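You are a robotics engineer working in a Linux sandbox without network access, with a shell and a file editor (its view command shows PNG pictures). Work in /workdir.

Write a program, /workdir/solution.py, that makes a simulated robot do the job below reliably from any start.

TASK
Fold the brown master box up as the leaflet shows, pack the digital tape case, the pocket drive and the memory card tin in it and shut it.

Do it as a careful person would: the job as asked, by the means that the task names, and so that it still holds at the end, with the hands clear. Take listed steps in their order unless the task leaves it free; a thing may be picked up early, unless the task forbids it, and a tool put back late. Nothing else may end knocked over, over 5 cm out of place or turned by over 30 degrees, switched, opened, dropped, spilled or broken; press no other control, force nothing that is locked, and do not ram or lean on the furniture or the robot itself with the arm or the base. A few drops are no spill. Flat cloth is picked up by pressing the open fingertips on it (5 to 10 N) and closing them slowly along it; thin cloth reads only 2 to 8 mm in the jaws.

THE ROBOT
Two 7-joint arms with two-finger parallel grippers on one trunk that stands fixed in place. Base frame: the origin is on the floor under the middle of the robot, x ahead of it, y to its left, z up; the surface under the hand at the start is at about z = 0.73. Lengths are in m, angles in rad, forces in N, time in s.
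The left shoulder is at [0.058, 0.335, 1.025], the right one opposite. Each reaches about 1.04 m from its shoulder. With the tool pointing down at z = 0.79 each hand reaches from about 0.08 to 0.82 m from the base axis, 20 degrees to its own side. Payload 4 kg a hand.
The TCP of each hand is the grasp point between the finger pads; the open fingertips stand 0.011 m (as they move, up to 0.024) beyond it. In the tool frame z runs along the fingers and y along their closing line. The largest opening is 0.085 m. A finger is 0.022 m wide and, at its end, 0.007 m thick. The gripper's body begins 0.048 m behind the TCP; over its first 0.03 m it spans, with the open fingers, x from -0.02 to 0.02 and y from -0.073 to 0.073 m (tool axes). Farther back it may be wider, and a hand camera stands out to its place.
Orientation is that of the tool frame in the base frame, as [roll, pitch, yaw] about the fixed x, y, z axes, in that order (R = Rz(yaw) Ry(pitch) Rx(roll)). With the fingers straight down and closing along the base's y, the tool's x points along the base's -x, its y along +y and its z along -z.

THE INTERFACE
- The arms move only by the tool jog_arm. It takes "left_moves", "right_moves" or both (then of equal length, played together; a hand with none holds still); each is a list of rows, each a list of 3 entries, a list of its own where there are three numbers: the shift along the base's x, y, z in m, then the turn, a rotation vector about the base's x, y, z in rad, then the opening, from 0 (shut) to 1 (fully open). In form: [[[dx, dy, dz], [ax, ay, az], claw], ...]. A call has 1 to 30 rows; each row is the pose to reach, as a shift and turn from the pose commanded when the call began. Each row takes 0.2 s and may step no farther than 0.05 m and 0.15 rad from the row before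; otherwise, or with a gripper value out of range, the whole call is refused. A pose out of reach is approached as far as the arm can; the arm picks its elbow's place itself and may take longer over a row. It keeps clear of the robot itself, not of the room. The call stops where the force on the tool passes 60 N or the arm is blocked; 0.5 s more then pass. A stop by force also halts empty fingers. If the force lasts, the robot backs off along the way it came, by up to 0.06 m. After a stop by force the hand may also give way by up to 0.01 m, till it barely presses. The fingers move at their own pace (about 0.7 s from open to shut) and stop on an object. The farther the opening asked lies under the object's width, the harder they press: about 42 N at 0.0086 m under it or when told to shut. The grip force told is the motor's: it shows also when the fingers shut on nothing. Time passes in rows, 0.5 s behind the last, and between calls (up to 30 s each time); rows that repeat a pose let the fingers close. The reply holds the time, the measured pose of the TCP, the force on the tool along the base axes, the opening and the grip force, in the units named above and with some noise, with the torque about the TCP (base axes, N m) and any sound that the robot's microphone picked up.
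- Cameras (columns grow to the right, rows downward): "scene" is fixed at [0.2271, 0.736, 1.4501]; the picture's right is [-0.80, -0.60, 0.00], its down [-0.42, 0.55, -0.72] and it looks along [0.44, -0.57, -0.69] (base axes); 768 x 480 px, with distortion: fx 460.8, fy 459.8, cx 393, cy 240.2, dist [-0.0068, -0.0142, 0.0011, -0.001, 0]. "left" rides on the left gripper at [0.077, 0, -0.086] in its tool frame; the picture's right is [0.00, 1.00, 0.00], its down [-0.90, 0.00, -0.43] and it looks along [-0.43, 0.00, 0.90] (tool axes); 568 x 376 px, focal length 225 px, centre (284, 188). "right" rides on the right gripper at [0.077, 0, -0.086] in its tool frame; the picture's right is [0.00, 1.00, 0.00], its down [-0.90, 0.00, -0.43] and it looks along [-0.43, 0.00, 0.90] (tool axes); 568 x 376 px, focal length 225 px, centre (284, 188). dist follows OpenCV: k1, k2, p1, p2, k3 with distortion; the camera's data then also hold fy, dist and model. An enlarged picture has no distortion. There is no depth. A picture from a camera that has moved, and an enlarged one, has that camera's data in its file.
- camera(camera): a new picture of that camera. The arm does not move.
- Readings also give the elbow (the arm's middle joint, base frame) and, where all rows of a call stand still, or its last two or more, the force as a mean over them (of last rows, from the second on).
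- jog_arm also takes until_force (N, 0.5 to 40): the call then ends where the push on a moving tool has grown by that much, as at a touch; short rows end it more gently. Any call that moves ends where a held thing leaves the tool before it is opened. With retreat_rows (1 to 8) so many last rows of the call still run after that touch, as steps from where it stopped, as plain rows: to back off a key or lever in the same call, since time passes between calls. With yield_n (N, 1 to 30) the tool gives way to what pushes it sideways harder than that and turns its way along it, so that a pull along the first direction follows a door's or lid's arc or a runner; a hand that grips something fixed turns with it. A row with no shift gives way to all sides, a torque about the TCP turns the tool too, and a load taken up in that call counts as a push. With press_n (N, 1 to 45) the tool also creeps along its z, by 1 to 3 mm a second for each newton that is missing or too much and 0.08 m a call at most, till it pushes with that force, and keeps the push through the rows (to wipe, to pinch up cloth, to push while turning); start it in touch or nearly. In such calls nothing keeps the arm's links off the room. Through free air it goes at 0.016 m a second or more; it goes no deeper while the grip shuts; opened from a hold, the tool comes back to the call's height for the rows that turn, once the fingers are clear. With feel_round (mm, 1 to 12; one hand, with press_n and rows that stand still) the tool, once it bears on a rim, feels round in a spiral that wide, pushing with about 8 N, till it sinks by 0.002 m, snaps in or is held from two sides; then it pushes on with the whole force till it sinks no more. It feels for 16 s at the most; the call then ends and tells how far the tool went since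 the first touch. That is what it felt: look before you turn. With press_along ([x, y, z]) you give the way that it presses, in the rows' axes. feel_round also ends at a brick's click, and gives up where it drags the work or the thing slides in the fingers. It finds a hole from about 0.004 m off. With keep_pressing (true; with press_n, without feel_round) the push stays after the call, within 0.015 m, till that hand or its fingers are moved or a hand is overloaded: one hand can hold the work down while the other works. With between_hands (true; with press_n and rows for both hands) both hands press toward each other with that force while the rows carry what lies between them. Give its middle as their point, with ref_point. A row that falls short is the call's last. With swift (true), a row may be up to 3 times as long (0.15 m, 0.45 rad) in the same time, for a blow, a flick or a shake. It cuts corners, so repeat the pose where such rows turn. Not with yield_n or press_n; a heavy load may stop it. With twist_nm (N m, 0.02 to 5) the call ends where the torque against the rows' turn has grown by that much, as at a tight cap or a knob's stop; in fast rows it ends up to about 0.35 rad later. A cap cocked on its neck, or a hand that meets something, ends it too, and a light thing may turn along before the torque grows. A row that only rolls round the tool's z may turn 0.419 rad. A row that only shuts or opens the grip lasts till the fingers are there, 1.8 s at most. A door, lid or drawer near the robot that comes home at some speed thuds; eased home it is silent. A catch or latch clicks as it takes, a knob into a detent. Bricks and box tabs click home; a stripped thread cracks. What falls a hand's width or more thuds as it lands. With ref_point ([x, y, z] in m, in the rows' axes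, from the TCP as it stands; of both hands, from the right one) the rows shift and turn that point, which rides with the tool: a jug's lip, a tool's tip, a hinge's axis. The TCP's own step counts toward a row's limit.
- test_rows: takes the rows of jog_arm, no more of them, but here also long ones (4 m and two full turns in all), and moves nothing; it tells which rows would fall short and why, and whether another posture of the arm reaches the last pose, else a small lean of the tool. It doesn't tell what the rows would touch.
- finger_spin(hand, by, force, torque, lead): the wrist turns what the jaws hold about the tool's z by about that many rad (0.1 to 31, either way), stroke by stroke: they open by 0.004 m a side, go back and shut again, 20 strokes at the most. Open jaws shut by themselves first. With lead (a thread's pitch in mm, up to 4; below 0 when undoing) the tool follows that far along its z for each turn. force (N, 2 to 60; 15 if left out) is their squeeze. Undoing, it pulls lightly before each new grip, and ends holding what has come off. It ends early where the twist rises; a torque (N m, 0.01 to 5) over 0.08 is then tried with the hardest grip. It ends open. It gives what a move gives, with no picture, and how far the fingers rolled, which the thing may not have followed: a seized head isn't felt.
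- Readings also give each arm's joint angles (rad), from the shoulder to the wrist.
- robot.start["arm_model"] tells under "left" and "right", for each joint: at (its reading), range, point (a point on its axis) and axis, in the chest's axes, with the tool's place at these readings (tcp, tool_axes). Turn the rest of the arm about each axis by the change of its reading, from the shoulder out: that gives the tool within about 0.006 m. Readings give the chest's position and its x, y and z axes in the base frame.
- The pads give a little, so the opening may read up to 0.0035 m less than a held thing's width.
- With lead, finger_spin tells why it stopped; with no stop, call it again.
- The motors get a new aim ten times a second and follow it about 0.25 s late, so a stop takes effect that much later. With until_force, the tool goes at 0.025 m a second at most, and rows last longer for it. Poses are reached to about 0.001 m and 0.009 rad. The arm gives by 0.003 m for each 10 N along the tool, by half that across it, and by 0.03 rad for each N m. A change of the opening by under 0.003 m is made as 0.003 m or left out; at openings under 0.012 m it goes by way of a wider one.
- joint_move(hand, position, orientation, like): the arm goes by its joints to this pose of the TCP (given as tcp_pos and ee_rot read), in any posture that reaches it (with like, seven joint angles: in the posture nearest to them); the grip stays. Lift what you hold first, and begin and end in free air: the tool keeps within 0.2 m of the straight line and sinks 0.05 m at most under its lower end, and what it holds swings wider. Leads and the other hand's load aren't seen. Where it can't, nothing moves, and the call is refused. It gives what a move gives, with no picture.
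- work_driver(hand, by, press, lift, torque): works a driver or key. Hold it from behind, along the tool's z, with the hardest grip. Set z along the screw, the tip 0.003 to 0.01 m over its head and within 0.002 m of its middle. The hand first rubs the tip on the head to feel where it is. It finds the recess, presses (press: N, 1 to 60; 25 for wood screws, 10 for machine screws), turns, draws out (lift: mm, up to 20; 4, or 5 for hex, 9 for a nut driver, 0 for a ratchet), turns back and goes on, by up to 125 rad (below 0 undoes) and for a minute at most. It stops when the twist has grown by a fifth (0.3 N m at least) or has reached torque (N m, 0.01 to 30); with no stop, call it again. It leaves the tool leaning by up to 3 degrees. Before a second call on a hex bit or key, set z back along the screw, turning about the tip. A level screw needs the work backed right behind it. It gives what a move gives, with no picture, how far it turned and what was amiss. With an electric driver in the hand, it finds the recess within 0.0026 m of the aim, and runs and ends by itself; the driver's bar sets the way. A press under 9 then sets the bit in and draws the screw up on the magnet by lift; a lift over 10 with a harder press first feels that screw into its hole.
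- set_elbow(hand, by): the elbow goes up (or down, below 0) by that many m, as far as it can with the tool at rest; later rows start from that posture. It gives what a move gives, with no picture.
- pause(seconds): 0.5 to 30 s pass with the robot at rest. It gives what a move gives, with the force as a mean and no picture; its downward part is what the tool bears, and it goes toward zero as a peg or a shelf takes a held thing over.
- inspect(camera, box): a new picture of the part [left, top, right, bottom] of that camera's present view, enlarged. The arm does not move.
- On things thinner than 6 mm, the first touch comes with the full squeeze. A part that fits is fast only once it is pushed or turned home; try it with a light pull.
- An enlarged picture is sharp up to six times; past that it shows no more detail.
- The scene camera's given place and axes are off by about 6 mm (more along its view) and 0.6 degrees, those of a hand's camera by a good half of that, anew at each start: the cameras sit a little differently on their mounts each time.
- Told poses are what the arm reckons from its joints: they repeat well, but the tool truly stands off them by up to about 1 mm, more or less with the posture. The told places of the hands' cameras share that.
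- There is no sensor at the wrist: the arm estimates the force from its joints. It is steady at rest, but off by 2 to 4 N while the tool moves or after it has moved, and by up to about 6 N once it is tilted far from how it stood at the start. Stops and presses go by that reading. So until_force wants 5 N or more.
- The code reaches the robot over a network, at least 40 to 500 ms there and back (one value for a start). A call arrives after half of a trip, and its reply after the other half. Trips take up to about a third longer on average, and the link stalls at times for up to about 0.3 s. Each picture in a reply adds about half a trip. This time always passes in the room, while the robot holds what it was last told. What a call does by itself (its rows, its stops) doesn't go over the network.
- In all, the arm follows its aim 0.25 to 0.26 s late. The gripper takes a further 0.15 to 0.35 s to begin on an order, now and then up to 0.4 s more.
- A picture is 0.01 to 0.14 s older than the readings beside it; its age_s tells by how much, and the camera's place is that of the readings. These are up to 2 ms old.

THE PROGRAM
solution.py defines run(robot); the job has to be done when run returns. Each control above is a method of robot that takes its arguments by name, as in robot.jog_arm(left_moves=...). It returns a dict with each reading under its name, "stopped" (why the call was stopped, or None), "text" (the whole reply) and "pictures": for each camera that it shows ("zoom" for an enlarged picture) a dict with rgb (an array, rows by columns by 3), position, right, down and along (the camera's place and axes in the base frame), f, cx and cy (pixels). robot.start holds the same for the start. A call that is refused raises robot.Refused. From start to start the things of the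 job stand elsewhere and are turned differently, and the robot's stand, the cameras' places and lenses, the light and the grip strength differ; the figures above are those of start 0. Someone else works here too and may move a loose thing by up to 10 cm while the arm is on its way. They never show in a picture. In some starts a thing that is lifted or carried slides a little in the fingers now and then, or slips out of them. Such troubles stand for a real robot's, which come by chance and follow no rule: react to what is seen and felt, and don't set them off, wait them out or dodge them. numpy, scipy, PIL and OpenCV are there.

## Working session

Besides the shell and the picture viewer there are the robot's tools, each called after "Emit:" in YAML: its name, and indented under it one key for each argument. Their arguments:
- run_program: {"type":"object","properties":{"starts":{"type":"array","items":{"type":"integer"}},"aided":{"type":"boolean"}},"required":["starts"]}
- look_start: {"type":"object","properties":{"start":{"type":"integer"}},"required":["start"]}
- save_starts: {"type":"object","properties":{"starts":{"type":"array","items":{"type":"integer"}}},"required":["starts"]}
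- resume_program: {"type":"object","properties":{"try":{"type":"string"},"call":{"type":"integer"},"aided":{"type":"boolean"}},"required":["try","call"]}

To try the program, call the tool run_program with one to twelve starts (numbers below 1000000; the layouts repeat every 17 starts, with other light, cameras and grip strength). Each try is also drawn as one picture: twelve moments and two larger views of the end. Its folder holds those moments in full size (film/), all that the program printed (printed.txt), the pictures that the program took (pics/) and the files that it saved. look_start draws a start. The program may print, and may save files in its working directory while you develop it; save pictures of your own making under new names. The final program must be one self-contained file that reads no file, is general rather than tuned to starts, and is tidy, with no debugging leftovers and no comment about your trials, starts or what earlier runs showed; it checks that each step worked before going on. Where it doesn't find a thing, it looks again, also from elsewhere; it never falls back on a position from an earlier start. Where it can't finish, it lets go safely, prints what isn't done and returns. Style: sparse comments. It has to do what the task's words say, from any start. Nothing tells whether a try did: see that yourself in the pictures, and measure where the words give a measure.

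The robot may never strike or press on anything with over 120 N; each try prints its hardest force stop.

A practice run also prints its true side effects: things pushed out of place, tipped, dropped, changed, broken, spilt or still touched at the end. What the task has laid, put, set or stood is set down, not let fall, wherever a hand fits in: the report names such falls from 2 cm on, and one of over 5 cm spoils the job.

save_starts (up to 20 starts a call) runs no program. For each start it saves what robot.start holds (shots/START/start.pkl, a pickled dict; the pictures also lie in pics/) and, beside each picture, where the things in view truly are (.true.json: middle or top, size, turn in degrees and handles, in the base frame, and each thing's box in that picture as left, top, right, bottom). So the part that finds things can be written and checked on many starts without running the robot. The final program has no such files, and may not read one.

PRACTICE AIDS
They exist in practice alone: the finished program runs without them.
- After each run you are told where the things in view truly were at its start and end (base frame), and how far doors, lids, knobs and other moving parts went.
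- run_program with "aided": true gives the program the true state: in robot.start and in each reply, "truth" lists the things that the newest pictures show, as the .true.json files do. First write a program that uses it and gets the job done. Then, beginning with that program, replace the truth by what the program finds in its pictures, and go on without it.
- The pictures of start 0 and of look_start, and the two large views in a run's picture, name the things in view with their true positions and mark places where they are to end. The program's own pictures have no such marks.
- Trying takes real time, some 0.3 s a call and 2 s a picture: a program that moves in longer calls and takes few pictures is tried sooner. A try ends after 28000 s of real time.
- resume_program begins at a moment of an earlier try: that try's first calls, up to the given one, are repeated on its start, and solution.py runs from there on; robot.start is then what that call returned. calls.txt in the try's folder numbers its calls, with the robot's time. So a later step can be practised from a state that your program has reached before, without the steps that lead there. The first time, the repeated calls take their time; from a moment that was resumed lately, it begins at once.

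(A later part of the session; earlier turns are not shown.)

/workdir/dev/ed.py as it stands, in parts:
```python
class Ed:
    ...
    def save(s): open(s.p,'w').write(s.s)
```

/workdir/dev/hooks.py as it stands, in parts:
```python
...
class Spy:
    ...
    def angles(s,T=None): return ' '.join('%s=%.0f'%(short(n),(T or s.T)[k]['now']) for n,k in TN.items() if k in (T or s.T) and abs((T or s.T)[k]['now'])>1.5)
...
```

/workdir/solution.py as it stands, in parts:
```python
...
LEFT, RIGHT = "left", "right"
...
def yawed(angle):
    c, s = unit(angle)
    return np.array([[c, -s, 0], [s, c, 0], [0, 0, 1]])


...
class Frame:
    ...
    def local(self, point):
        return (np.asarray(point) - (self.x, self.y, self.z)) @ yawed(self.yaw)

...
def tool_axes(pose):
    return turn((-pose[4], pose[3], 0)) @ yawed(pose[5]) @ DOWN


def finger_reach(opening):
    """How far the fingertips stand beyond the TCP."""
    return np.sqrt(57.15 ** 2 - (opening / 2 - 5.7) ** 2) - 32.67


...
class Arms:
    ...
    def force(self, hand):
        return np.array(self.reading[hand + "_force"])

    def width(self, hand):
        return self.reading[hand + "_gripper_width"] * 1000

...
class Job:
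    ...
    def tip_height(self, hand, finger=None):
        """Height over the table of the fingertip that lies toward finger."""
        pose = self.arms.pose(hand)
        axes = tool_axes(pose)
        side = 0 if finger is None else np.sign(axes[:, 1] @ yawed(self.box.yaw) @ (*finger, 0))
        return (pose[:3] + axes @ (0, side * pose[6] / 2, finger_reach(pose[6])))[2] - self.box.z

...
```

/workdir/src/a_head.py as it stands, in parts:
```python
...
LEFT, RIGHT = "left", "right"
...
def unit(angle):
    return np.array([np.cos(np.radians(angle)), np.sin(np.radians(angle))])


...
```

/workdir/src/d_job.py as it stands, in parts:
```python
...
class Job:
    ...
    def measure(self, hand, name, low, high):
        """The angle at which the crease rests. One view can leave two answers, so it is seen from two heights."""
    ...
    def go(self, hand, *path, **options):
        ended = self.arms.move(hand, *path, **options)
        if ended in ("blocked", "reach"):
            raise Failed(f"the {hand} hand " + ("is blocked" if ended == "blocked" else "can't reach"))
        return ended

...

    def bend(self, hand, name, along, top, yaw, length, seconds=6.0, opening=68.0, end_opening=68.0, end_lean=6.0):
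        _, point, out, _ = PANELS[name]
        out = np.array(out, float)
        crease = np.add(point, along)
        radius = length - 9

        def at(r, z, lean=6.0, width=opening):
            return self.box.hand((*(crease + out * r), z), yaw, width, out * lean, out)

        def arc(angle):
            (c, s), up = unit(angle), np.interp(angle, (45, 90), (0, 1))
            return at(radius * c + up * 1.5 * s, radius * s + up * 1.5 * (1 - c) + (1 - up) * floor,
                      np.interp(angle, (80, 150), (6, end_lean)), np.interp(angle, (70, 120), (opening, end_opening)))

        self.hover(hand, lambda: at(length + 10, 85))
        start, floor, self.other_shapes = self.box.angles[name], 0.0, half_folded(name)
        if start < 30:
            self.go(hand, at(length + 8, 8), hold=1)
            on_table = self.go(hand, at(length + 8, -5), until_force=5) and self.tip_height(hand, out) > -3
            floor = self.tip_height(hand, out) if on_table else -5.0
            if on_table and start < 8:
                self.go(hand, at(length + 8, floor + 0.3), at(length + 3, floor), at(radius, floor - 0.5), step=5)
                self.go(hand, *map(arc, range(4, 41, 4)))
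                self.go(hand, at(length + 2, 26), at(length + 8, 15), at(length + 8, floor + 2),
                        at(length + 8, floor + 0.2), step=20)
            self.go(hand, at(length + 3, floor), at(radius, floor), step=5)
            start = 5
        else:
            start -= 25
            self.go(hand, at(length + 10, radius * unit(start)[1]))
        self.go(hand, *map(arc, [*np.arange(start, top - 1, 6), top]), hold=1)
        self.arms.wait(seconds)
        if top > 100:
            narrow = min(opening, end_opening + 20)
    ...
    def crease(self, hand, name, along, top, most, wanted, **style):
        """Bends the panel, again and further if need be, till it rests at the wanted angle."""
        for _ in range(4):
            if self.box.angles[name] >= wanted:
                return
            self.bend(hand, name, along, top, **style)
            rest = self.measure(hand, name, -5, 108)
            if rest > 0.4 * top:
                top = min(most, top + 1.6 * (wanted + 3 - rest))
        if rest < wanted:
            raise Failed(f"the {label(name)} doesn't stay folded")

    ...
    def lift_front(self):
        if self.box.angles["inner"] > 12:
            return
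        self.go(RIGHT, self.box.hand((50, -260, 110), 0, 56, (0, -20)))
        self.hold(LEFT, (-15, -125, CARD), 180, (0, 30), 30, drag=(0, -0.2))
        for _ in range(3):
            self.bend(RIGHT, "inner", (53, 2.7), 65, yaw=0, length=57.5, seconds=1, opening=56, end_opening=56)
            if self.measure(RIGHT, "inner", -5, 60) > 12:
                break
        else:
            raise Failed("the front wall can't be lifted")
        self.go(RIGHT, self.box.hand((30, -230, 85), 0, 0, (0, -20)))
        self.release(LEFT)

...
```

View /workdir/v/r.png

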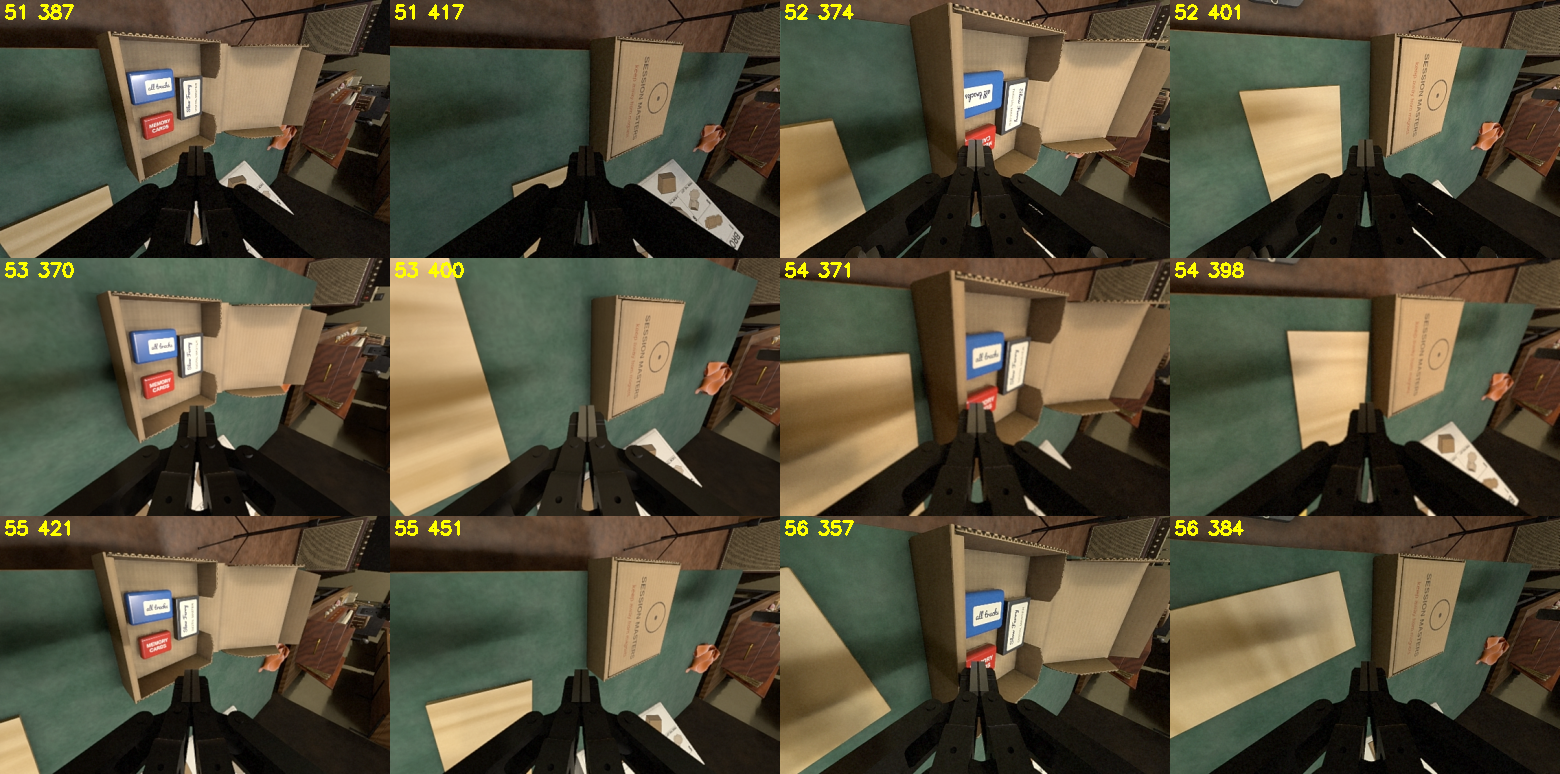

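```bash
cd /workdir && for d in runs/082_* runs/083_* runs/084_*; do echo -n "$d: "; awk '{ $1="";$2="";$3=""; print }' $d/calls.txt | sort | uniq -c | sort -rn | tr '\n' ';' | tr -s ' '; echo; done | cut -c1-400; cat runs/084_start55/pics/005_left.json | head -c 900; ls dev
```

```text
runs/082_start39:  239 jog_arm; 106 camera; 14 pause; 1 joint_move;
runs/082_start40:  248 jog_arm; 116 camera; 15 pause; 1 joint_move;
runs/082_start41:  239 jog_arm; 102 camera; 14 pause;
runs/082_start42:  247 jog_arm; 106 camera; 15 pause;
runs/082_start43:  273 jog_arm; 126 camera; 14 pause;
runs/082_start44:  241 jog_arm; 105 camera; 14 pause;
runs/083_start45:  237 jog_arm; 98 camera; 14 pause;
runs/083_start46:  244 jog_arm; 112 camera; 14 pause;
runs/083_start47:  238 jog_arm; 104 camera; 14 pause;
runs/083_start48:  260 jog_arm; 118 camera; 15 pause;
runs/083_start49:  294 jog_arm; 124 camera; 18 pause; 1 joint_move;
runs/083_start50:  237 jog_arm; 102 camera; 14 pause;
runs/084_start51:  253 jog_arm; 116 camera; 14 pause;
runs/084_start52:  240 jog_arm; 114 camera; 15 pause;
runs/084_start53:  250 jog_arm; 102 camera; 14 pause;
runs/084_start54:  240 jog_arm; 108 camera; 14 pause;
runs/084_start55:  280 jog_arm; 121 camera; 15 pause;
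runs/084_start56:  233 jog_arm; 106 camera; 14 pause;
{"position": [0.6006, 0.2136, 1.0366], "right": [-1.0, 0.0002, -0.0005], "down": [-0.0, 0.9043, 0.427], "along": [0.0004, 0.427, -0.9043], "f": 225.2, "cx": 284.0, "cy": 188.0, "age_s": 0.034}build.sh
chk.py
e1.py
e10.py
e11.py
e12.py
e13.py
e14.py
e15.py
e16.py
e17.py
e18.py
e19.py
e2.py
e20.py
e21.py
e22.py
e3.py
e4.py
e5.py
e6.py
e7.py
e8.py
e9.py
ed.py
final.sh
hooks.py
lay.py
lib0.py
lib1.py
mont.py
off.py
t1.py
t10.py
t11.py
t12.py
t13.py
t15.py
t16.py
t17.py
t18.py
t19.py
t2.py
t20.py
t3.py
t4.py
t5.py
t6.py
t7.py
t8.py
t9.py
top.py
util.py
x1.py
x2.py
x3.py
```

```bash
cd /workdir && ls runs/083_start49/pics/*.png | xargs -n1 basename | head -70 | tr '\n' ' '; echo; sed -n 36,130p runs/083_start49/calls.txt | tr '\n' ';'
```

```text
000_left.png 000_right.png 000_scene.png 003_left.png 004_right.png 005_scene.png 007_left.png 008_right.png 011_left.png 012_right.png 014_left.png 015_right.png 018_left.png 019_right.png 021_left.png 022_right.png 030_left.png 031_right.png 033_left.png 034_right.png 042_left.png 043_right.png 047_right.png 052_left.png 065_left.png 068_left.png 069_scene.png 071_left.png 085_left.png 087_left.png 088_scene.png 090_left.png 103_left.png 105_left.png 106_scene.png 108_left.png 121_left.png 123_left.png 124_scene.png 126_left.png 138_left.png 140_left.png 141_scene.png 150_left.png 152_left.png 153_right.png 157_right.png 161_left.png 173_left.png 175_left.png 176_scene.png 180_right.png 184_left.png 191_left.png 193_left.png 194_scene.png 196_left.png 203_left.png 205_left.png 206_scene.png 208_left.png 215_left.png 217_left.png 218_scene.png 220_left.png 227_left.png 229_left.png 230_scene.png 235_left.png 239_right.png 
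36 55.7 s camera;37 58.1 s jog_arm;38 63.1 s jog_arm;39 63.2 s camera;40 64.7 s jog_arm;41 66.7 s jog_arm;42 69.2 s jog_arm;43 69.3 s camera;44 70.6 s jog_arm;45 71.9 s jog_arm;46 73.7 s jog_arm;47 76.3 s jog_arm;48 77.9 s jog_arm;49 79.5 s jog_arm;50 85.5 s jog_arm;51 92.1 s pause;52 96.0 s jog_arm;53 96.1 s camera;54 97.4 s jog_arm;55 97.5 s camera;56 97.7 s camera;57 99.3 s jog_arm;58 99.4 s camera;59 100.6 s jog_arm;60 102.0 s jog_arm;61 103.8 s jog_arm;62 106.4 s jog_arm;63 108.0 s jog_arm;64 109.6 s jog_arm;65 115.6 s jog_arm;66 122.2 s pause;67 125.4 s jog_arm;68 125.5 s camera;69 126.7 s jog_arm;70 126.8 s camera;71 127.0 s camera;72 129.0 s jog_arm;73 129.1 s camera;74 130.4 s jog_arm;75 131.7 s jog_arm;76 133.5 s jog_arm;77 136.2 s jog_arm;78 137.8 s jog_arm;79 139.4 s jog_arm;80 145.4 s jog_arm;81 152.0 s pause;82 155.4 s jog_arm;83 155.4 s camera;84 156.7 s jog_arm;85 156.8 s camera;86 157.0 s camera;87 159.0 s jog_arm;88 159.1 s camera;89 160.3 s jog_arm;90 161.7 s jog_arm;91 163.6 s jog_arm;92 166.9 s jog_arm;93 168.5 s jog_arm;94 170.1 s jog_arm;95 176.1 s jog_arm;96 182.7 s pause;97 185.9 s jog_arm;98 186.0 s camera;99 187.3 s jog_arm;100 187.4 s camera;101 187.5 s camera;102 190.2 s jog_arm;103 190.3 s camera;104 191.6 s jog_arm;105 192.9 s jog_arm;106 194.7 s jog_arm;107 197.4 s jog_arm;108 199.0 s jog_arm;109 200.6 s jog_arm;110 206.6 s jog_arm;111 213.2 s pause;112 217.2 s jog_arm;113 217.3 s camera;114 218.5 s jog_arm;115 218.6 s camera;116 218.8 s camera;117 220.0 s jog_arm;118 221.8 s jog_arm;119 223.1 s jog_arm;120 225.3 s jog_arm;121 226.1 s jog_arm;122 228.4 s jog_arm;123 231.4 s jog_arm;124 231.5 s camera;125 237.2 s jog_arm;126 237.2 s camera;127 237.4 s camera;128 239.7 s jog_arm;129 244.8 s jog_arm;130 244.9 s camera;xargs: basename: terminated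 by signal 13
```

```bash
cd /workdir && python3 - <<'E'
import cv2,numpy as np
from PIL import Image
d='runs/083_start49/pics/'
names=['052_left','068_left','069_scene','087_left','105_left','123_left','140_left','141_scene','175_left']
ims=[]
for n in names:
    a=np.asarray(Image.open(d+n+'.png').convert('RGB'))
    a=cv2.resize((255*(a/255.)**0.8).astype(np.uint8),(520,344),interpolation=cv2.INTER_AREA)
    cv2.putText(a,n,(4,18),0,0.6,(255,255,0),2); ims.append(a)
Image.fromarray(np.vstack([np.hstack(ims[i:i+3]) for i in range(0,9,3)])).save('v/s49.png')
E
```

```text
(no output)
```

View /workdir/v/s49.png

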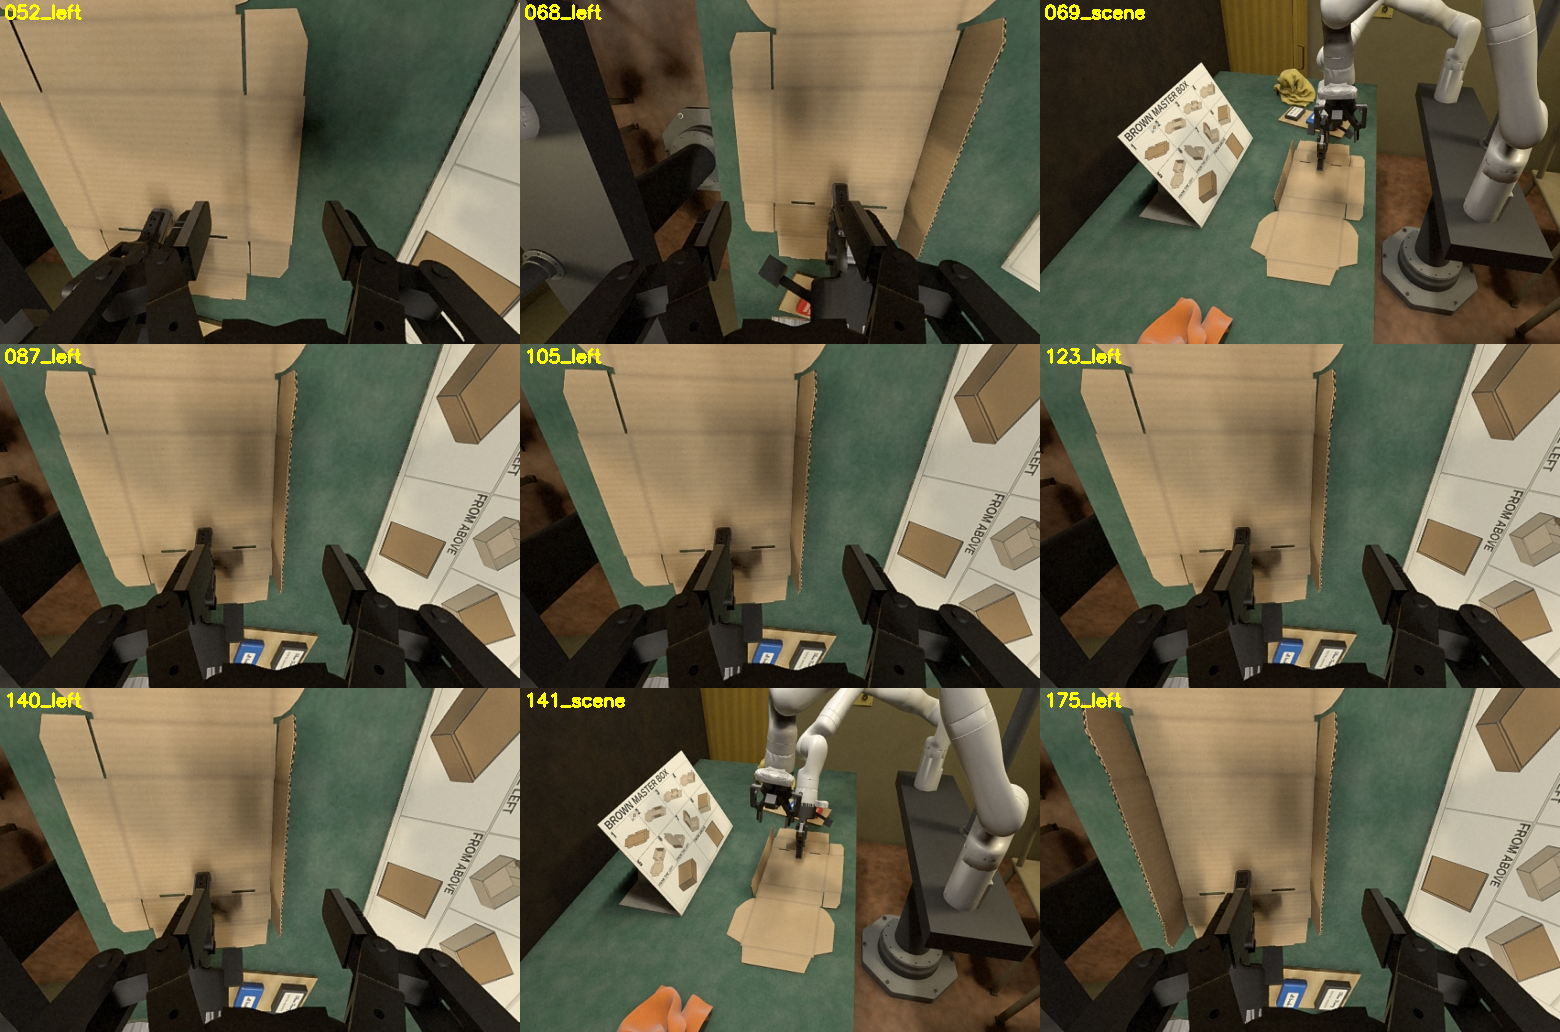

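```bash
cd /workdir && python3 - <<'E'
import glob,re
for d in sorted(glob.glob('runs/08[234]_*')):
    L=[l.split() for l in open(d+'/calls.txt')]
    s=''.join({'jog_arm':'j','camera':'c','pause':'P','joint_move':'M'}[l[3]] for l in L)
    # the search for the items starts with jcc jcc jcc jcc
    i=[m.start() for m in re.finditer('jccjccjccjcc',s) if m.start()>150]
    t=s[i[0]:]
    t=re.sub(r'j+',lambda m:str(len(m.group())),t)
    print(d[5:],i[0],t)
E
```

```text
082_start39 258 1cc1cc1cc1cc1c6cc6c1c6cc6c1c6cc6c2c3c7ccc5P2Pccc2Pccc4
082_start40 272 1cc1cc1cc1cc1c6cccc6c1c6cccc6c1c6cc6c2c3ccc7ccc5P2Pccc2Pccc4
082_start41 253 1cc1cc1cc1cc1c6cc6c1c6cc6c1c6cc6c2c3c7ccc5P2Pccc2Pccc4
082_start42 264 1cc1cc1cc1cc1c6cc6c1c6cc6c1c6cc6c2c3ccc7ccc5P2Pccc2Pccc4
082_start43 257 1cc1cc1cc1cc1c2cc1cc1c6cccc6c6cc6c1c2cc1cc1c6cccc6c6cccc6c1c6cc6c2c3c7ccc5P2Pccc2Pccc4
082_start44 258 1cc1cc1cc1cc1c6cc6c1c6cccc6c1c6cc6c2c3c7c5P2Pccc2Pccc4
083_start45 249 1cc1cc1cc1cc1c6cc6c1c6cc6c1c6cc6c2c3c7c5P2Pccc2Pccc4
083_start46 254 1cc1cc1cc1cc1c6cc6c1c5c1c6cccc6c1c6cccc6c2c3ccc7ccc5P2Pccc2Pccc4
083_start47 252 1cc1cc1cc1cc1c6cc6c1c6cc6c1c6cccc6c2c3c7ccc5P2Pccc2Pccc4
083_start48 287 1cc1cc1cc1cc1c6cc6c1c6cccc6c1c6cc6c2c3ccc7ccc5P2Pccc2Pccc4
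083_start49 335 1cc1cc1cc1cc1c6cc6c1c6cc6c1c6cc6c2c3ccc7c5P2Pccc2Pccc4
083_start50 249 1cc1cc1cc1cc1c6cc6c1c6cccc6c1c6cc6c2c3c7ccc5P2Pccc2Pccc4
084_start51 252 1cc1cc1cc1cc1c6cc6c2c6cccc6c1c2cc1cc1c6cccc6c6cc6c2c3c7ccc5P2Pccc2Pccc4
084_start52 261 1cc1cc1cc1cc1c6cc6c1c6cccc6c1c6cccc6c2c3ccc7ccc5P2Pccc2Pccc4
084_start53 258 1cc1cc1cc1cc1c6cc6c1c5c1c6cc6c1c6cc6c2c3c7c5P2Pccc2Pccc4
084_start54 256 1cc1cc1cc1cc1c6cc6c1c6cccc6c1c6cc6c2c3ccc7ccc5P2Pccc2Pccc4
084_start55 266 1cc1cc1cc1cc1c9c1c8c6cc6c1c6cc6c1c2cc1cc1c7cccc6c6cc6c2c3c7ccc5P2Pccc2Pccc4
084_start56 249 1cc1cc1cc1cc1c6cc6c1c6cc6c1c6cc6c2c3ccc7ccc5P2Pccc2Pccc4
```

```bash
cd /workdir && python3 - <<'E'
import cv2,numpy as np,glob,os,re,json
from PIL import Image
rows=[]
for d,skip in (('083_start46',7),('084_start53',7),('084_start55',4)):
    L=[l.split() for l in open(f'runs/{d}/calls.txt')]
    s=''.join({'jog_arm':'j','camera':'c','pause':'P','joint_move':'M'}[l[3]] for l in L)
    i=[m.start() for m in re.finditer('jccjccjccjcc',s) if m.start()>150][0]
    ncam=s[:i].count('c')
    fs=sorted(glob.glob(f'runs/{d}/pics/*.png'))[3:]
    fs=[f for f in fs[ncam:] if 'right' in f][skip:skip+5]
    print(d,[ (os.path.basename(f)) for f in fs]); print(' '.join(f'{l[0]}:{l[1]}{l[3][0]}' for l in L[i+12:i+50]))
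    ims=[]
    for f in fs:
        a=np.asarray(Image.open(f).convert('RGB'))
        a=cv2.resize((255*(a/255.)**0.8).astype(np.uint8),(340,225),interpolation=cv2.INTER_AREA)
        cv2.putText(a,d[-2:]+' '+os.path.basename(f)[:3],(4,18),0,0.6,(255,255,0),2); ims.append(a)
    rows.append(np.hstack(ims))
Image.fromarray(np.vstack(rows)).save('v/sl.png')
E
```

```text
083_start46 ['317_right.png', '319_right.png', '325_right.png', '327_right.png', '335_right.png']
267:450.8j 268:450.9c 269:453.1j 270:455.2j 271:455.9j 272:457.7j 273:458.6j 274:461.8j 275:461.9c 276:462.0c 277:463.4j 278:466.2j 279:468.1j 280:469.9j 281:471.3j 282:472.3j 283:472.3c 284:475.9j 285:475.9c 286:477.7j 287:479.2j 288:480.5j 289:481.9j 290:483.4j 291:483.5c 292:485.1j 293:485.1c 294:486.7j 295:488.8j 296:489.6j 297:491.5j 298:492.5j 299:494.6j 300:494.7c 301:494.8c 302:494.9c 303:495.1c 304:496.2j
084_start53 ['323_right.png', '325_right.png', '332_right.png', '334_right.png', '341_right.png']
271:482.9j 272:483.0c 273:485.2j 274:487.3j 275:488.1j 276:490.3j 277:491.3j 278:495.2j 279:495.3c 280:495.5c 281:497.1j 282:499.9j 283:501.9j 284:503.7j 285:505.8j 286:506.9j 287:507.0c 288:510.7j 289:510.8c 290:512.6j 291:514.0j 292:515.4j 293:516.8j 294:517.8j 295:517.9c 296:519.4j 297:519.5c 298:521.1j 299:523.2j 300:524.0j 301:526.0j 302:527.0j 303:529.3j 304:529.5c 305:529.7c 306:530.9j 307:533.7j 308:535.8j
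084_start55 ['317_right.png', '328_right.png', '330_right.png', '339_right.png', '347_right.png']
279:478.4j 280:478.5c 281:480.7j 282:482.8j 283:483.6j 284:485.5j 285:486.5j 286:488.2j 287:490.1j 288:491.1j 289:493.1j 290:493.1c 291:495.5j 292:495.6c 293:497.6j 294:500.0j 295:500.8j 296:502.8j 297:503.9j 298:505.5j 299:506.5j 300:507.5j 301:507.6c 302:509.5j 303:512.0j 304:512.8j 305:514.7j 306:515.7j 307:518.3j 308:518.4c 309:518.5c 310:520.0j 311:522.8j 312:524.8j 313:526.6j 314:528.7j 315:531.0j 316:531.1c
```

View /workdir/v/sl.png

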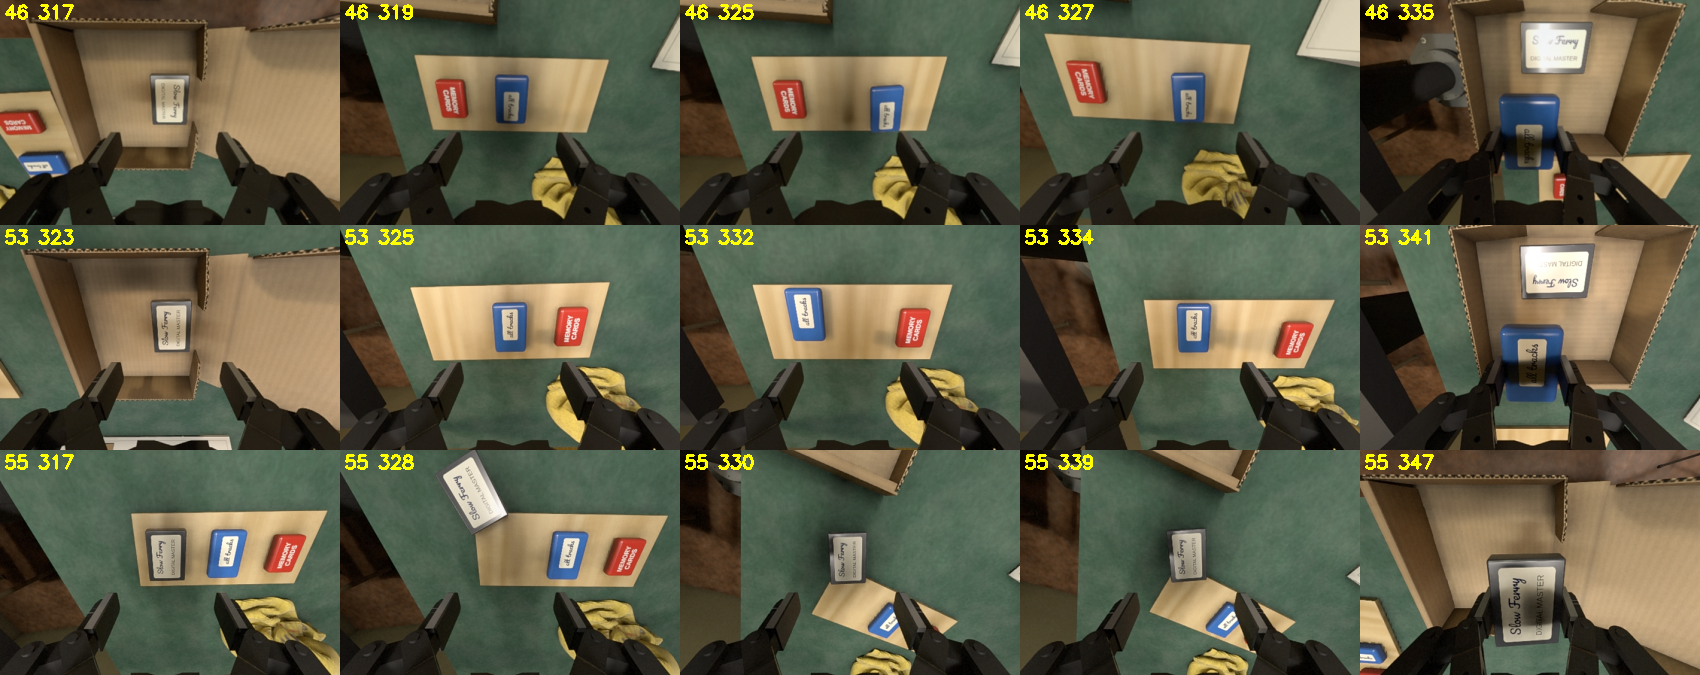

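```bash
cd /workdir && cat dev/build.sh dev/final.sh && wc -l src/* && cat dev/hooks.py | head -120
```

```text
#!/bin/bash
# build.sh 'python body of run' [state file]
cd /workdir; cat src/a_head.py src/b_arms.py src/c_vision.py src/d_job.py dev/hooks.py $X > solution.py
if [ -n "$2" ]; then echo "STATE='$(cut -d' ' -f2 $2)'" >> solution.py; echo "resume at call $(( $(cut -d' ' -f1 $2) + $(grep -c '^[0-9]' $(dirname $2)/calls.txt) - $(cat $(dirname $2)/ncalls.txt) ))"; else echo "STATE=None" >> solution.py; fi
printf 'def run(robot):\n    %s\n' "$1" >> solution.py; python -m py_compile solution.py
#!/bin/bash
cd /workdir; cat src/a_head.py src/b_arms.py src/c_vision.py src/d_job.py src/e_run.py > solution.py; python -m py_compile solution.py; wc -l solution.py; md5sum solution.py
  175 src/a_head.py
   99 src/b_arms.py
  280 src/c_vision.py
  846 src/d_job.py
   21 src/e_run.py
 1421 total
import pickle, traceback, time
np.set_printoptions(precision=1, suppress=True, linewidth=200)
TN={'front':'front wall','top':'wall top','inner':'inner wall','back':'back wall','lid':'lid','flap':'lid flap'}
for sx,a in ((-1,'left'),(1,'right')):
    TN['side',sx]=a+' side'; TN['wing',sx]=a+' lid wing'
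    for sy,b in ((-1,'front'),(1,'back')): TN['ear',sx,sy]=f'{a} {b} ear'
def short(n): return ''.join(w[0] for w in TN[n].split()).upper()
class Spy:
    def __init__(s,robot):
        s.r=robot; s.start=robot.start; s.Refused=robot.Refused; s.log=[]; s.T={}; s.calls=0; s.job=None; s.tag=''; s.peak=0
        s.eat(robot.start)
    def eat(s,r):
        s.last={t['name'].replace('brown master box ',''):t for t in r.get('truth',[])}; s.T.update(s.last)
    def __getattr__(s,k):
        f=getattr(s.r,k)
        def g(**a):
            r=f(**a); s.calls+=1
            if k=='camera':
                s.eat(r); import inspect
                s.log.append(dict(call=s.calls,tag=s.tag,fn=[x.function for x in inspect.stack()[2:6]],camera=a['camera'],data=r['pictures'][a['camera']],truth=s.last,box=s.job and s.job.box and dict(vars(s.job.box),angles=dict(s.job.box.angles)),errors={k:v.copy() for k,v in s.job.errors.items()} if s.job else None))
            elif k!='test_rows':
                s.peak=max(s.peak,*[np.linalg.norm(r[h+'_force']) for h in SHOULDER if h not in s.job.holding],0)
                ex={k:v for k,v in r.items() if 'reach' in k or k=='heard'}
                if ex or (r['stopped'] and 'as was asked' not in r['stopped']): print(' !',s.calls,'LT' if 'left the tool' in (r['stopped'] or '') else (r['stopped'] or '')[:90],str(ex.get('heard',ex or ''))[:110],end='')
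            return r
        return g
    def angles(s,T=None): return ' '.join('%s=%.0f'%(short(n),(T or s.T)[k]['now']) for n,k in TN.items() if k in (T or s.T) and abs((T or s.T)[k]['now'])>1.5)
STEPS=['survey','lay_out','raise_sides','turn_ears','lift_front','roll_front','raise_back','fold_lid_flaps','lower_tray','pack0','pack1','pack2','shut']
def drive(robot,steps,state=None,truth_angles=False,final=True):
    spy=Spy(robot); job=spy.job=Job(spy)
    if state:
        d=pickle.loads(bytes.fromhex(state)); aim=d.pop('aim'); box=d.pop('box'); pl=d.pop('places',[None]*3); vars(job).update(d); job.places={i:q and Frame(*q) for i,q in zip(ITEMS,pl)}; job.box=Box(box['x'],box['y'],box['yaw'],box['z'],box['angles']); job.arms.aim=aim; job.arms.offset={h:job.errors[h][6:]*(1,1,0) for h in SHOULDER}
        if 'room' in d: job.room=cv2.imdecode(d['room'],0).astype(np.float32)
    plain=job.measure
    def measure(hand,name,*a,**k):
        v=plain(hand,name,*a,**k); spy.log[-3]['measure']=name; t=spy.T.get(TN.get(name),{}).get('now')
        if name=='inner' and t is not None: t=round(t+spy.T['wall top']['now'],1)
        print(' %s %.0f/%.0f'%(short(name),v,t if t is not None else -99),end='')
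        if truth_angles and t is not None: job.box.angles[name]=v=t
        return v
    job.measure=measure
    try:
        for st in steps:
            spy.tag=st if isinstance(st,str) else 'f'; spy.peak=0
            if callable(st): st(job,spy); continue
            job.attempt((lambda: job.pack(ITEMS[int(st[-1])])) if st[:4]=='pack' else getattr(job,st))
            job.arms.wait(0.5)
            b=job.box; t=spy.T.get('brown master box')
            print(f" [{STEPS.index(st)}] c{spy.calls} F{spy.peak:.0f}",f"{b.x:.0f},{b.y:.0f},{b.yaw:.1f}" if st in ('lay_out','lower_tray','shut') else '',end=';')
            d={k:v for k,v in vars(job).items() if k in ('errors','floor','holding','edge')}; d['places']=[q and (q.x,q.y,q.yaw,q.z) for q in map(job.places.get,ITEMS)]; d['aim']=dict(job.arms.aim); d['box']=dict(vars(b)); d['room']=cv2.imencode('.png',np.minimum(job.room,80).astype(np.uint8))[1]
            open(f'state_{st}.txt','w').write(f'{spy.calls} '+pickle.dumps(d).hex())
    except Exception as e:
        print('FAILED in',spy.tag,'call',spy.calls,repr(e)); print([(f.name,f.lineno) for f in traceback.extract_tb(e.__traceback__)[2:]])
    if final:
        if steps[-1]=='shut': job.clear()
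        for c in ('scene','left','right'): spy.camera(camera=c)
        print('END',spy.angles())
    pickle.dump(spy.log,open('log.pkl','wb')); open('ncalls.txt','w').write(str(spy.calls))
    return job,spy
def trace(job,spy,cam='scene',keys=('back','lid','flap')):
    plain=job.arms.move_both
    def mb(paths,**k):
        r=plain(paths,**k); a=job.arms
        spy.camera(camera=cam); t=spy.T.get('brown master box')
        s=' '.join('%s %s F%s'%(h[0],np.round(job.box.local(a.pose(h)[:3]-0)),np.round(a.force(h))) for h in paths)
        print(spy.calls,s.replace('.',''),'box %.0f %.0f %.0f'%(t['centre'][0]*1e3,t['centre'][1]*1e3,t['yaw']),' '.join('%s=%.0f'%(short(n),spy.T[TN[n]]['now']) for n in keys if TN[n] in spy.T),r or '')
        return r
    job.arms.move_both=mb
```

```bash
cd /workdir && cat > dev/x4.py <<'E'
def spyhook(job,spy):
    plain=job.arms.move_both
    def mb(paths,**k):
        r=plain(paths,**k); a=job.arms
        if LEFT in paths and job.tip_height(LEFT,(-1,0))<40:
            pose=a.pose(LEFT); ax=tool_axes(pose); side=np.sign(ax[:,1]@yawed(job.box.yaw)@(-1,0,0))
            tip=job.box.local(pose[:3]+ax@(0,side*pose[6]/2,finger_reach(pose[6])))
            print(spy.calls,'tip',tip,'F',a.force(LEFT),'w %.1f'%a.width(LEFT),r or '')
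        return r
    job.arms.move_both=mb
    pl=job.look
    def look(*a,**k):
        r=pl(*a,**k); t=spy.T.get('brown master box'); b=job.box
        print('look %.1f %.1f %.1f'%(b.x,b.y,b.yaw),'true',np.array(t['centre'])*1e3,t['yaw'],'LS',np.array(spy.T['left side']['centre'])*1e3,'edge',job.edge)
        return r
    job.look=look
E
X=dev/x4.py dev/build.sh "drive(robot,['survey','lay_out',spyhook,'raise_sides'],final=False)"; tail -3 solution.py
```

```text
STATE=None
def run(robot):
    drive(robot,['survey','lay_out',spyhook,'raise_sides'],final=False)
```

Emit:
run_program:
  starts: [49]
  aided: true

```text
start 49: the program ran to its end; ended at 224 s after 121 calls; force stops 0; side effects: none; picture: runs/085_start49/film.png
truly, at the start (base frame, m): brown master box middle [0.566, 0.31, 0.731], turned 30.0 degrees; digital tape case middle [0.685, -0.071, 0.747], turned -106.0 degrees; brown master box inside top [0.565, 0.311, 0.733], turned 30.0 degrees; pocket drive middle [0.6, -0.047, 0.747], turned -106.0 degrees; memory card tin middle [0.515, -0.023, 0.747], turned -106.0 degrees; brown master box back wall middle [0.51, 0.408, 0.731], turned to -0.0 degrees (shut 90.0, open 0.0); brown master box left back ear middle [0.403, 0.346, 0.731], turned to 0.0 degrees (shut 90.0, open 0.0); brown master box left side middle [0.459, 0.248, 0.731], turned to 0.0 degrees (shut 90.0, open 0.0); brown master box right back ear middle [0.617, 0.468, 0.731], turned to 0.0 degrees (shut 90.0, open 0.0); brown master box lid middle [0.456, 0.502, 0.731], turned to -0.0 degrees (shut 90.0, open 0.0); brown master box right side middle [0.673, 0.371, 0.731], turned to 0.0 degrees (shut 90.0, open 0.0); masters board middle [0.6, -0.047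, 0.734], turned -106.0 degrees; brown master box left lid wing middle [0.357, 0.449, 0.731], turned to 0.0 degrees (shut 90.0, open 0.0); brown master box front wall middle [0.622, 0.211, 0.731], turned to -0.0 degrees (shut 90.0, open 0.0); brown master box right lid wing middle [0.552, 0.56, 0.731], turned to 0.0 degrees (shut 90.0, open 0.0); brown master box left front ear middle [0.515, 0.151, 0.731], turned to -0.0 degrees (shut 90.0, open 0.0)
truly, at the end (base frame, m): brown master box middle [0.54, 0.275, 0.732], turned 0.0 degrees; digital tape case middle [0.685, -0.071, 0.747], turned -106.0 degrees; brown master box inside top [0.54, 0.277, 0.733], turned 0.0 degrees; pocket drive middle [0.6, -0.047, 0.747], turned -106.0 degrees; memory card tin middle [0.515, -0.023, 0.747], turned -106.0 degrees; brown master box front wall middle [0.539, 0.162, 0.732], turned to 0.0 degrees (shut 90.0, open 0.0); brown master box right side middle [0.64, 0.275, 0.758], turned to 83.2 degrees (shut 90.0, open 0.0); brown master box left side middle [0.441, 0.276, 0.758], turned to 84.4 degrees (shut 90.0, open 0.0); brown master box right front ear middle [0.641, 0.162, 0.758], turned to -5.0 degrees (shut 90.0, open 0.0); brown master box wall top middle [0.539, 0.132, 0.732], turned to -0.0 degrees (shut 90.0, open 0.0); brown master box left front ear middle [0.435, 0.164, 0.757], turned to -9.1 degrees (shut 90.0, open 0.0); brown master box inner wall middle [0.539, 0.103, 0.732], turned to 0.0 degrees (shut 90.0, open 0.0); brown master box right back ear middle [0.643, 0.387, 0.758], turned to -4.9 degrees (shut 90.0, open 0.0); brown master box back wall middle [0.541, 0.389, 0.731], turned to -0.0 degrees (shut 90.0, open 0.0); brown master box left back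 ear middle [0.437, 0.388, 0.757], turned to -9.1 degrees (shut 90.0, open 0.0); brown master box right lid wing middle [0.654, 0.499, 0.732], turned to 0.0 degrees (shut 90.0, open 0.0)
truly, parts that move: brown master box back wall turns from 90 (shut) to 0 (open) degrees: -0 at the start, -0 to -0 on the way, -0 at the end; brown master box left back ear turns from 90 (shut) to 0 (open) degrees: 0 at the start, -22.9 to 0 on the way, -9.1 at the end; brown master box left side turns from 90 (shut) to 0 (open) degrees: 0 at the start, 0 to 144.5 on the way, 84.4 at the end; brown master box right back ear turns from 90 (shut) to 0 (open) degrees: 0 at the start, -17.1 to 0 on the way, -4.9 at the end; brown master box lid turns from 90 (shut) to 0 (open) degrees: -0 at the start, -0 to -0 on the way, -0 at the end; brown master box right side turns from 90 (shut) to 0 (open) degrees: 0 at the start, 0 to 142.4 on the way, 83.2 at the end; brown master box left lid wing turns from 90 (shut) to 0 (open) degrees: 0 at the start, 0 to 0 on the way, 0 at the end; brown master box front wall turns from 90 (shut) to 0 (open) degrees: -0 at the start, -0 to 0.1 on the way, 0 at the end
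4;look 540.7 281.3 0.3 true [542. 281. 732.] 0.0 LS [418. 280. 732.] edge 356.0
look 540.7 282.0 0.4 true [542. 281. 731.] 0.0 LS [419. 280. 732.] edge 356.0
46 tip [89.4 24.7 15.4] F [-1.4 -1.1  0.3] w 68.4 
47 tip [90.2 25.1  7.1] F [-1.5 -0.1  2.5] w 68.4 touch
48 tip [79.6 25.3  8.5] F [11.8  0.4 -1. ] w 70.9 
49 tip [68.3 26.1 37.5] F [ 9.6 -0.8  1.5] w 70.5 
50 tip [88.9 24.9  7.7] F [ 0.  -1.9  1.2] w 68.4 
51 tip [76.7 24.7  9.2] F [ 8.8 -0.8  0.2] w 69.9 
52 tip [-5.4 24.8 34.5] F [ 4.6 -0.3  8.7] w 69.9 
 RS 82/83look 539.9 282.4 0.9 true [541. 281. 731.] 1.0 LS [418. 280. 732.] edge 356.0
61 tip [-157.3   25.     8.2] F [ 0.3 -2.2 -0.8] w 68.4 
62 tip [-155.7   24.8    0.1] F [-0.6 -1.6 -0.9] w 68.4 touch
63 tip [-146.8   25.2   -0.1] F [-8.5 -2.   1.8] w 69.9 
64 tip [-132.    25.1   28. ] F [ 0.2  0.8 -1.7] w 68.4 
65 tip [-158.5   25.5    0.2] F [ 1.7 -2.3  0.1] w 68.4 
66 tip [-145.8   26.    -0.1] F [-5.1 -0.4  0.2] w 69.6 
67 tip [-59.9  25.5  21.6] F [ 0.1  0.5 -0.9] w 68.4 
 LS 2/0look 541.1 282.3 0.6 true [542. 281. 731.] 0.0 LS [419. 280. 732.] edge 356.0
76 tip [-157.7   25.6    7.5] F [ 1.5 -0.5 -0.6] w 68.4 
77 tip [-157.    24.5    0. ] F [ 1.1 -1.1  1.5] w 68.4 touch
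78 tip [-146.6   26.    -0.2] F [-5.7  0.   4.3] w 69.9 
79 tip [-129.9   25.7   28. ] F [ 1.1 -0.6 -1.3] w 68.4 
80 tip [-157.4   25.9    0.2] F [ 0.9 -1.3 -0.3] w 68.4 
81 tip [-145.9   25.9    0. ] F [-7.2 -1.6  1.8] w 69.6 
82 tip [-58.6  26.3  21.8] F [ 0.3 -2.8  0.5] w 68.4 
 LS 2/0look 542.1 282.5 0.3 true [544. 281. 731.] 0.0 LS [420. 281. 732.] edge 356.0
91 tip [-156.3   25.4    7.7] F [-0.5 -1.4 -0.2] w 68.4 
92 tip [-156.2   24.8    0.2] F [-0.7 -1.7  0.7] w 68.4 touch
93 tip [-146.3   25.6   -0.3] F [-8.3 -1.1  3.1] w 70.5 
94 tip [-130.9   25.6   27.3] F [ 0.4 -2.  -1.5] w 68.4 
95 tip [-157.7   25.9    0.3] F [-0.5 -0.9  0.5] w 68.4 
96 tip [-145.6   26.5   -0.1] F [-6.3  0.2  1.2] w 69.6 
97 tip [-58.8  25.9  21.5] F [ 0.  -1.2 -0.3] w 68.4 
 LS 2/0look 543.4 282.6 0.1 true [545. 281. 731.] 0.0 LS [422. 281. 732.] edge 356.0
106 tip [-157.6   25.1    7.5] F [ 0.9 -1.9 -0.3] w 68.4 
107 tip [-156.7   25.1    0.2] F [ 1.  -2.6  0.6] w 68.4 touch
108 tip [-146.9   24.8   -0.3] F [-9.6 -3.5  3. ] w 69.9 
109 tip [-138.1   25.2   27. ] F [-10.4   0.5  -0.5] w 70.5 
110 tip [-157.2   24.8    0.3] F [-0.1 -0.9  1.2] w 68.4 
111 tip [-145.2   24.8   -0.3] F [-6.5  0.3  0.4] w 69.6 
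112 tip [-60.   24.5  27.3] F [-4.4 -2.8  8.6] w 69.9 
 LS 86/84 [2] c121 F12 ;
```

```bash
cd /workdir && python3 - <<'E'
p='src/d_job.py'; s=open(p).read()
s=s.replace('''    def bend(self, hand, name, along, top, yaw, length, seconds=6.0, opening=68.0, end_opening=68.0, end_lean=6.0):
''','''    def bend(self, hand, name, along, top, misses, yaw, length, seconds=6.0, opening=68.0, end_opening=68.0,
             end_lean=6.0):
        """The edge is held by friction, so the finger bears on it a little harder for each time it was missed."""
''')
s=s.replace('''        radius = length - 9

        def at(r, z, lean=6.0, width=opening):''','''        radius = length - 9

        def at(r, z, lean=6.0, width=opening):''')
s=s.replace('''            (c, s), up = unit(angle), np.interp(angle, (45, 90), (0, 1))
            return at(radius * c + up * 1.5 * s, radius * s + up * 1.5 * (1 - c) + (1 - up) * floor,
''','''            (c, s), up = unit(angle), np.interp(angle, (45, 90), (0, 1))
            r = radius - (1 - up) * deeper
            return at(r * c + up * 1.5 * s, r * s + up * 1.5 * (1 - c) + (1 - up) * floor,
''')
s=s.replace('''        radius = length - 9
''','''        radius, deeper = length - 9, 2 * min(misses, 2)
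''')
s=s.replace('''at(length + 3, floor), at(radius, floor - 0.5), step=5)''','''at(length + 3, floor), at(radius - deeper, floor - 0.5),
                        step=5)''')
s=s.replace('''self.go(hand, at(length + 3, floor), at(radius, floor), step=5)''','''self.go(hand, at(length + 3, floor), at(radius - deeper, floor), step=5)''')
s=s.replace('''        for _ in range(4):
            if self.box.angles[name] >= wanted:
                return
            self.bend(hand, name, along, top, **style)
            rest = self.measure(hand, name, -5, 108)
''','''        misses = 0
        for _ in range(4):
            if self.box.angles[name] >= wanted:
                return
            self.bend(hand, name, along, top, misses, **style)
            rest = self.measure(hand, name, -5, 108)
            misses += rest < 8
''')
s=s.replace('''self.bend(RIGHT, "inner", (53, 2.7), 65, yaw=0,''','''self.bend(RIGHT, "inner", (53, 2.7), 65, 0, yaw=0,''')
s="\n\n"+s if not s.startswith("\n") else s
open(p,'w').write(s)
E
diff keep/src_082/d_job.py src/d_job.py; X=dev/x4.py dev/build.sh "drive(robot,['survey','lay_out',spyhook,'raise_sides'],final=False)"
```

```text
0a1,2
> 
> 
268c270,272
<     def bend(self, hand, name, along, top, yaw, length, seconds=6.0, opening=68.0, end_opening=68.0, end_lean=6.0):
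---
>     def bend(self, hand, name, along, top, misses, yaw, length, seconds=6.0, opening=68.0, end_opening=68.0,
>              end_lean=6.0):
>         """The edge is held by friction, so the finger bears on it a little harder for each time it was missed."""
272c276
<         radius = length - 9
---
>         radius, deeper = length - 9, 2 * min(misses, 2)
279c283,284
<             return at(radius * c + up * 1.5 * s, radius * s + up * 1.5 * (1 - c) + (1 - up) * floor,
---
>             r = radius - (1 - up) * deeper
>             return at(r * c + up * 1.5 * s, r * s + up * 1.5 * (1 - c) + (1 - up) * floor,
289c294,295
<                 self.go(hand, at(length + 8, floor + 0.3), at(length + 3, floor), at(radius, floor - 0.5), step=5)
---
>                 self.go(hand, at(length + 8, floor + 0.3), at(length + 3, floor), at(radius - deeper, floor - 0.5),
>                         step=5)
293c299
<             self.go(hand, at(length + 3, floor), at(radius, floor), step=5)
---
>             self.go(hand, at(length + 3, floor), at(radius - deeper, floor), step=5)
309a316
>         misses = 0
313c320
<             self.bend(hand, name, along, top, **style)
---
>             self.bend(hand, name, along, top, misses, **style)
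314a322
>             misses += rest < 8
370c378
<             self.bend(RIGHT, "inner", (53, 2.7), 65, yaw=0, length=57.5, seconds=1, opening=56, end_opening=56)
---
>             self.bend(RIGHT, "inner", (53, 2.7), 65, 0, yaw=0, length=57.5, seconds=1, opening=56, end_opening=56)
```

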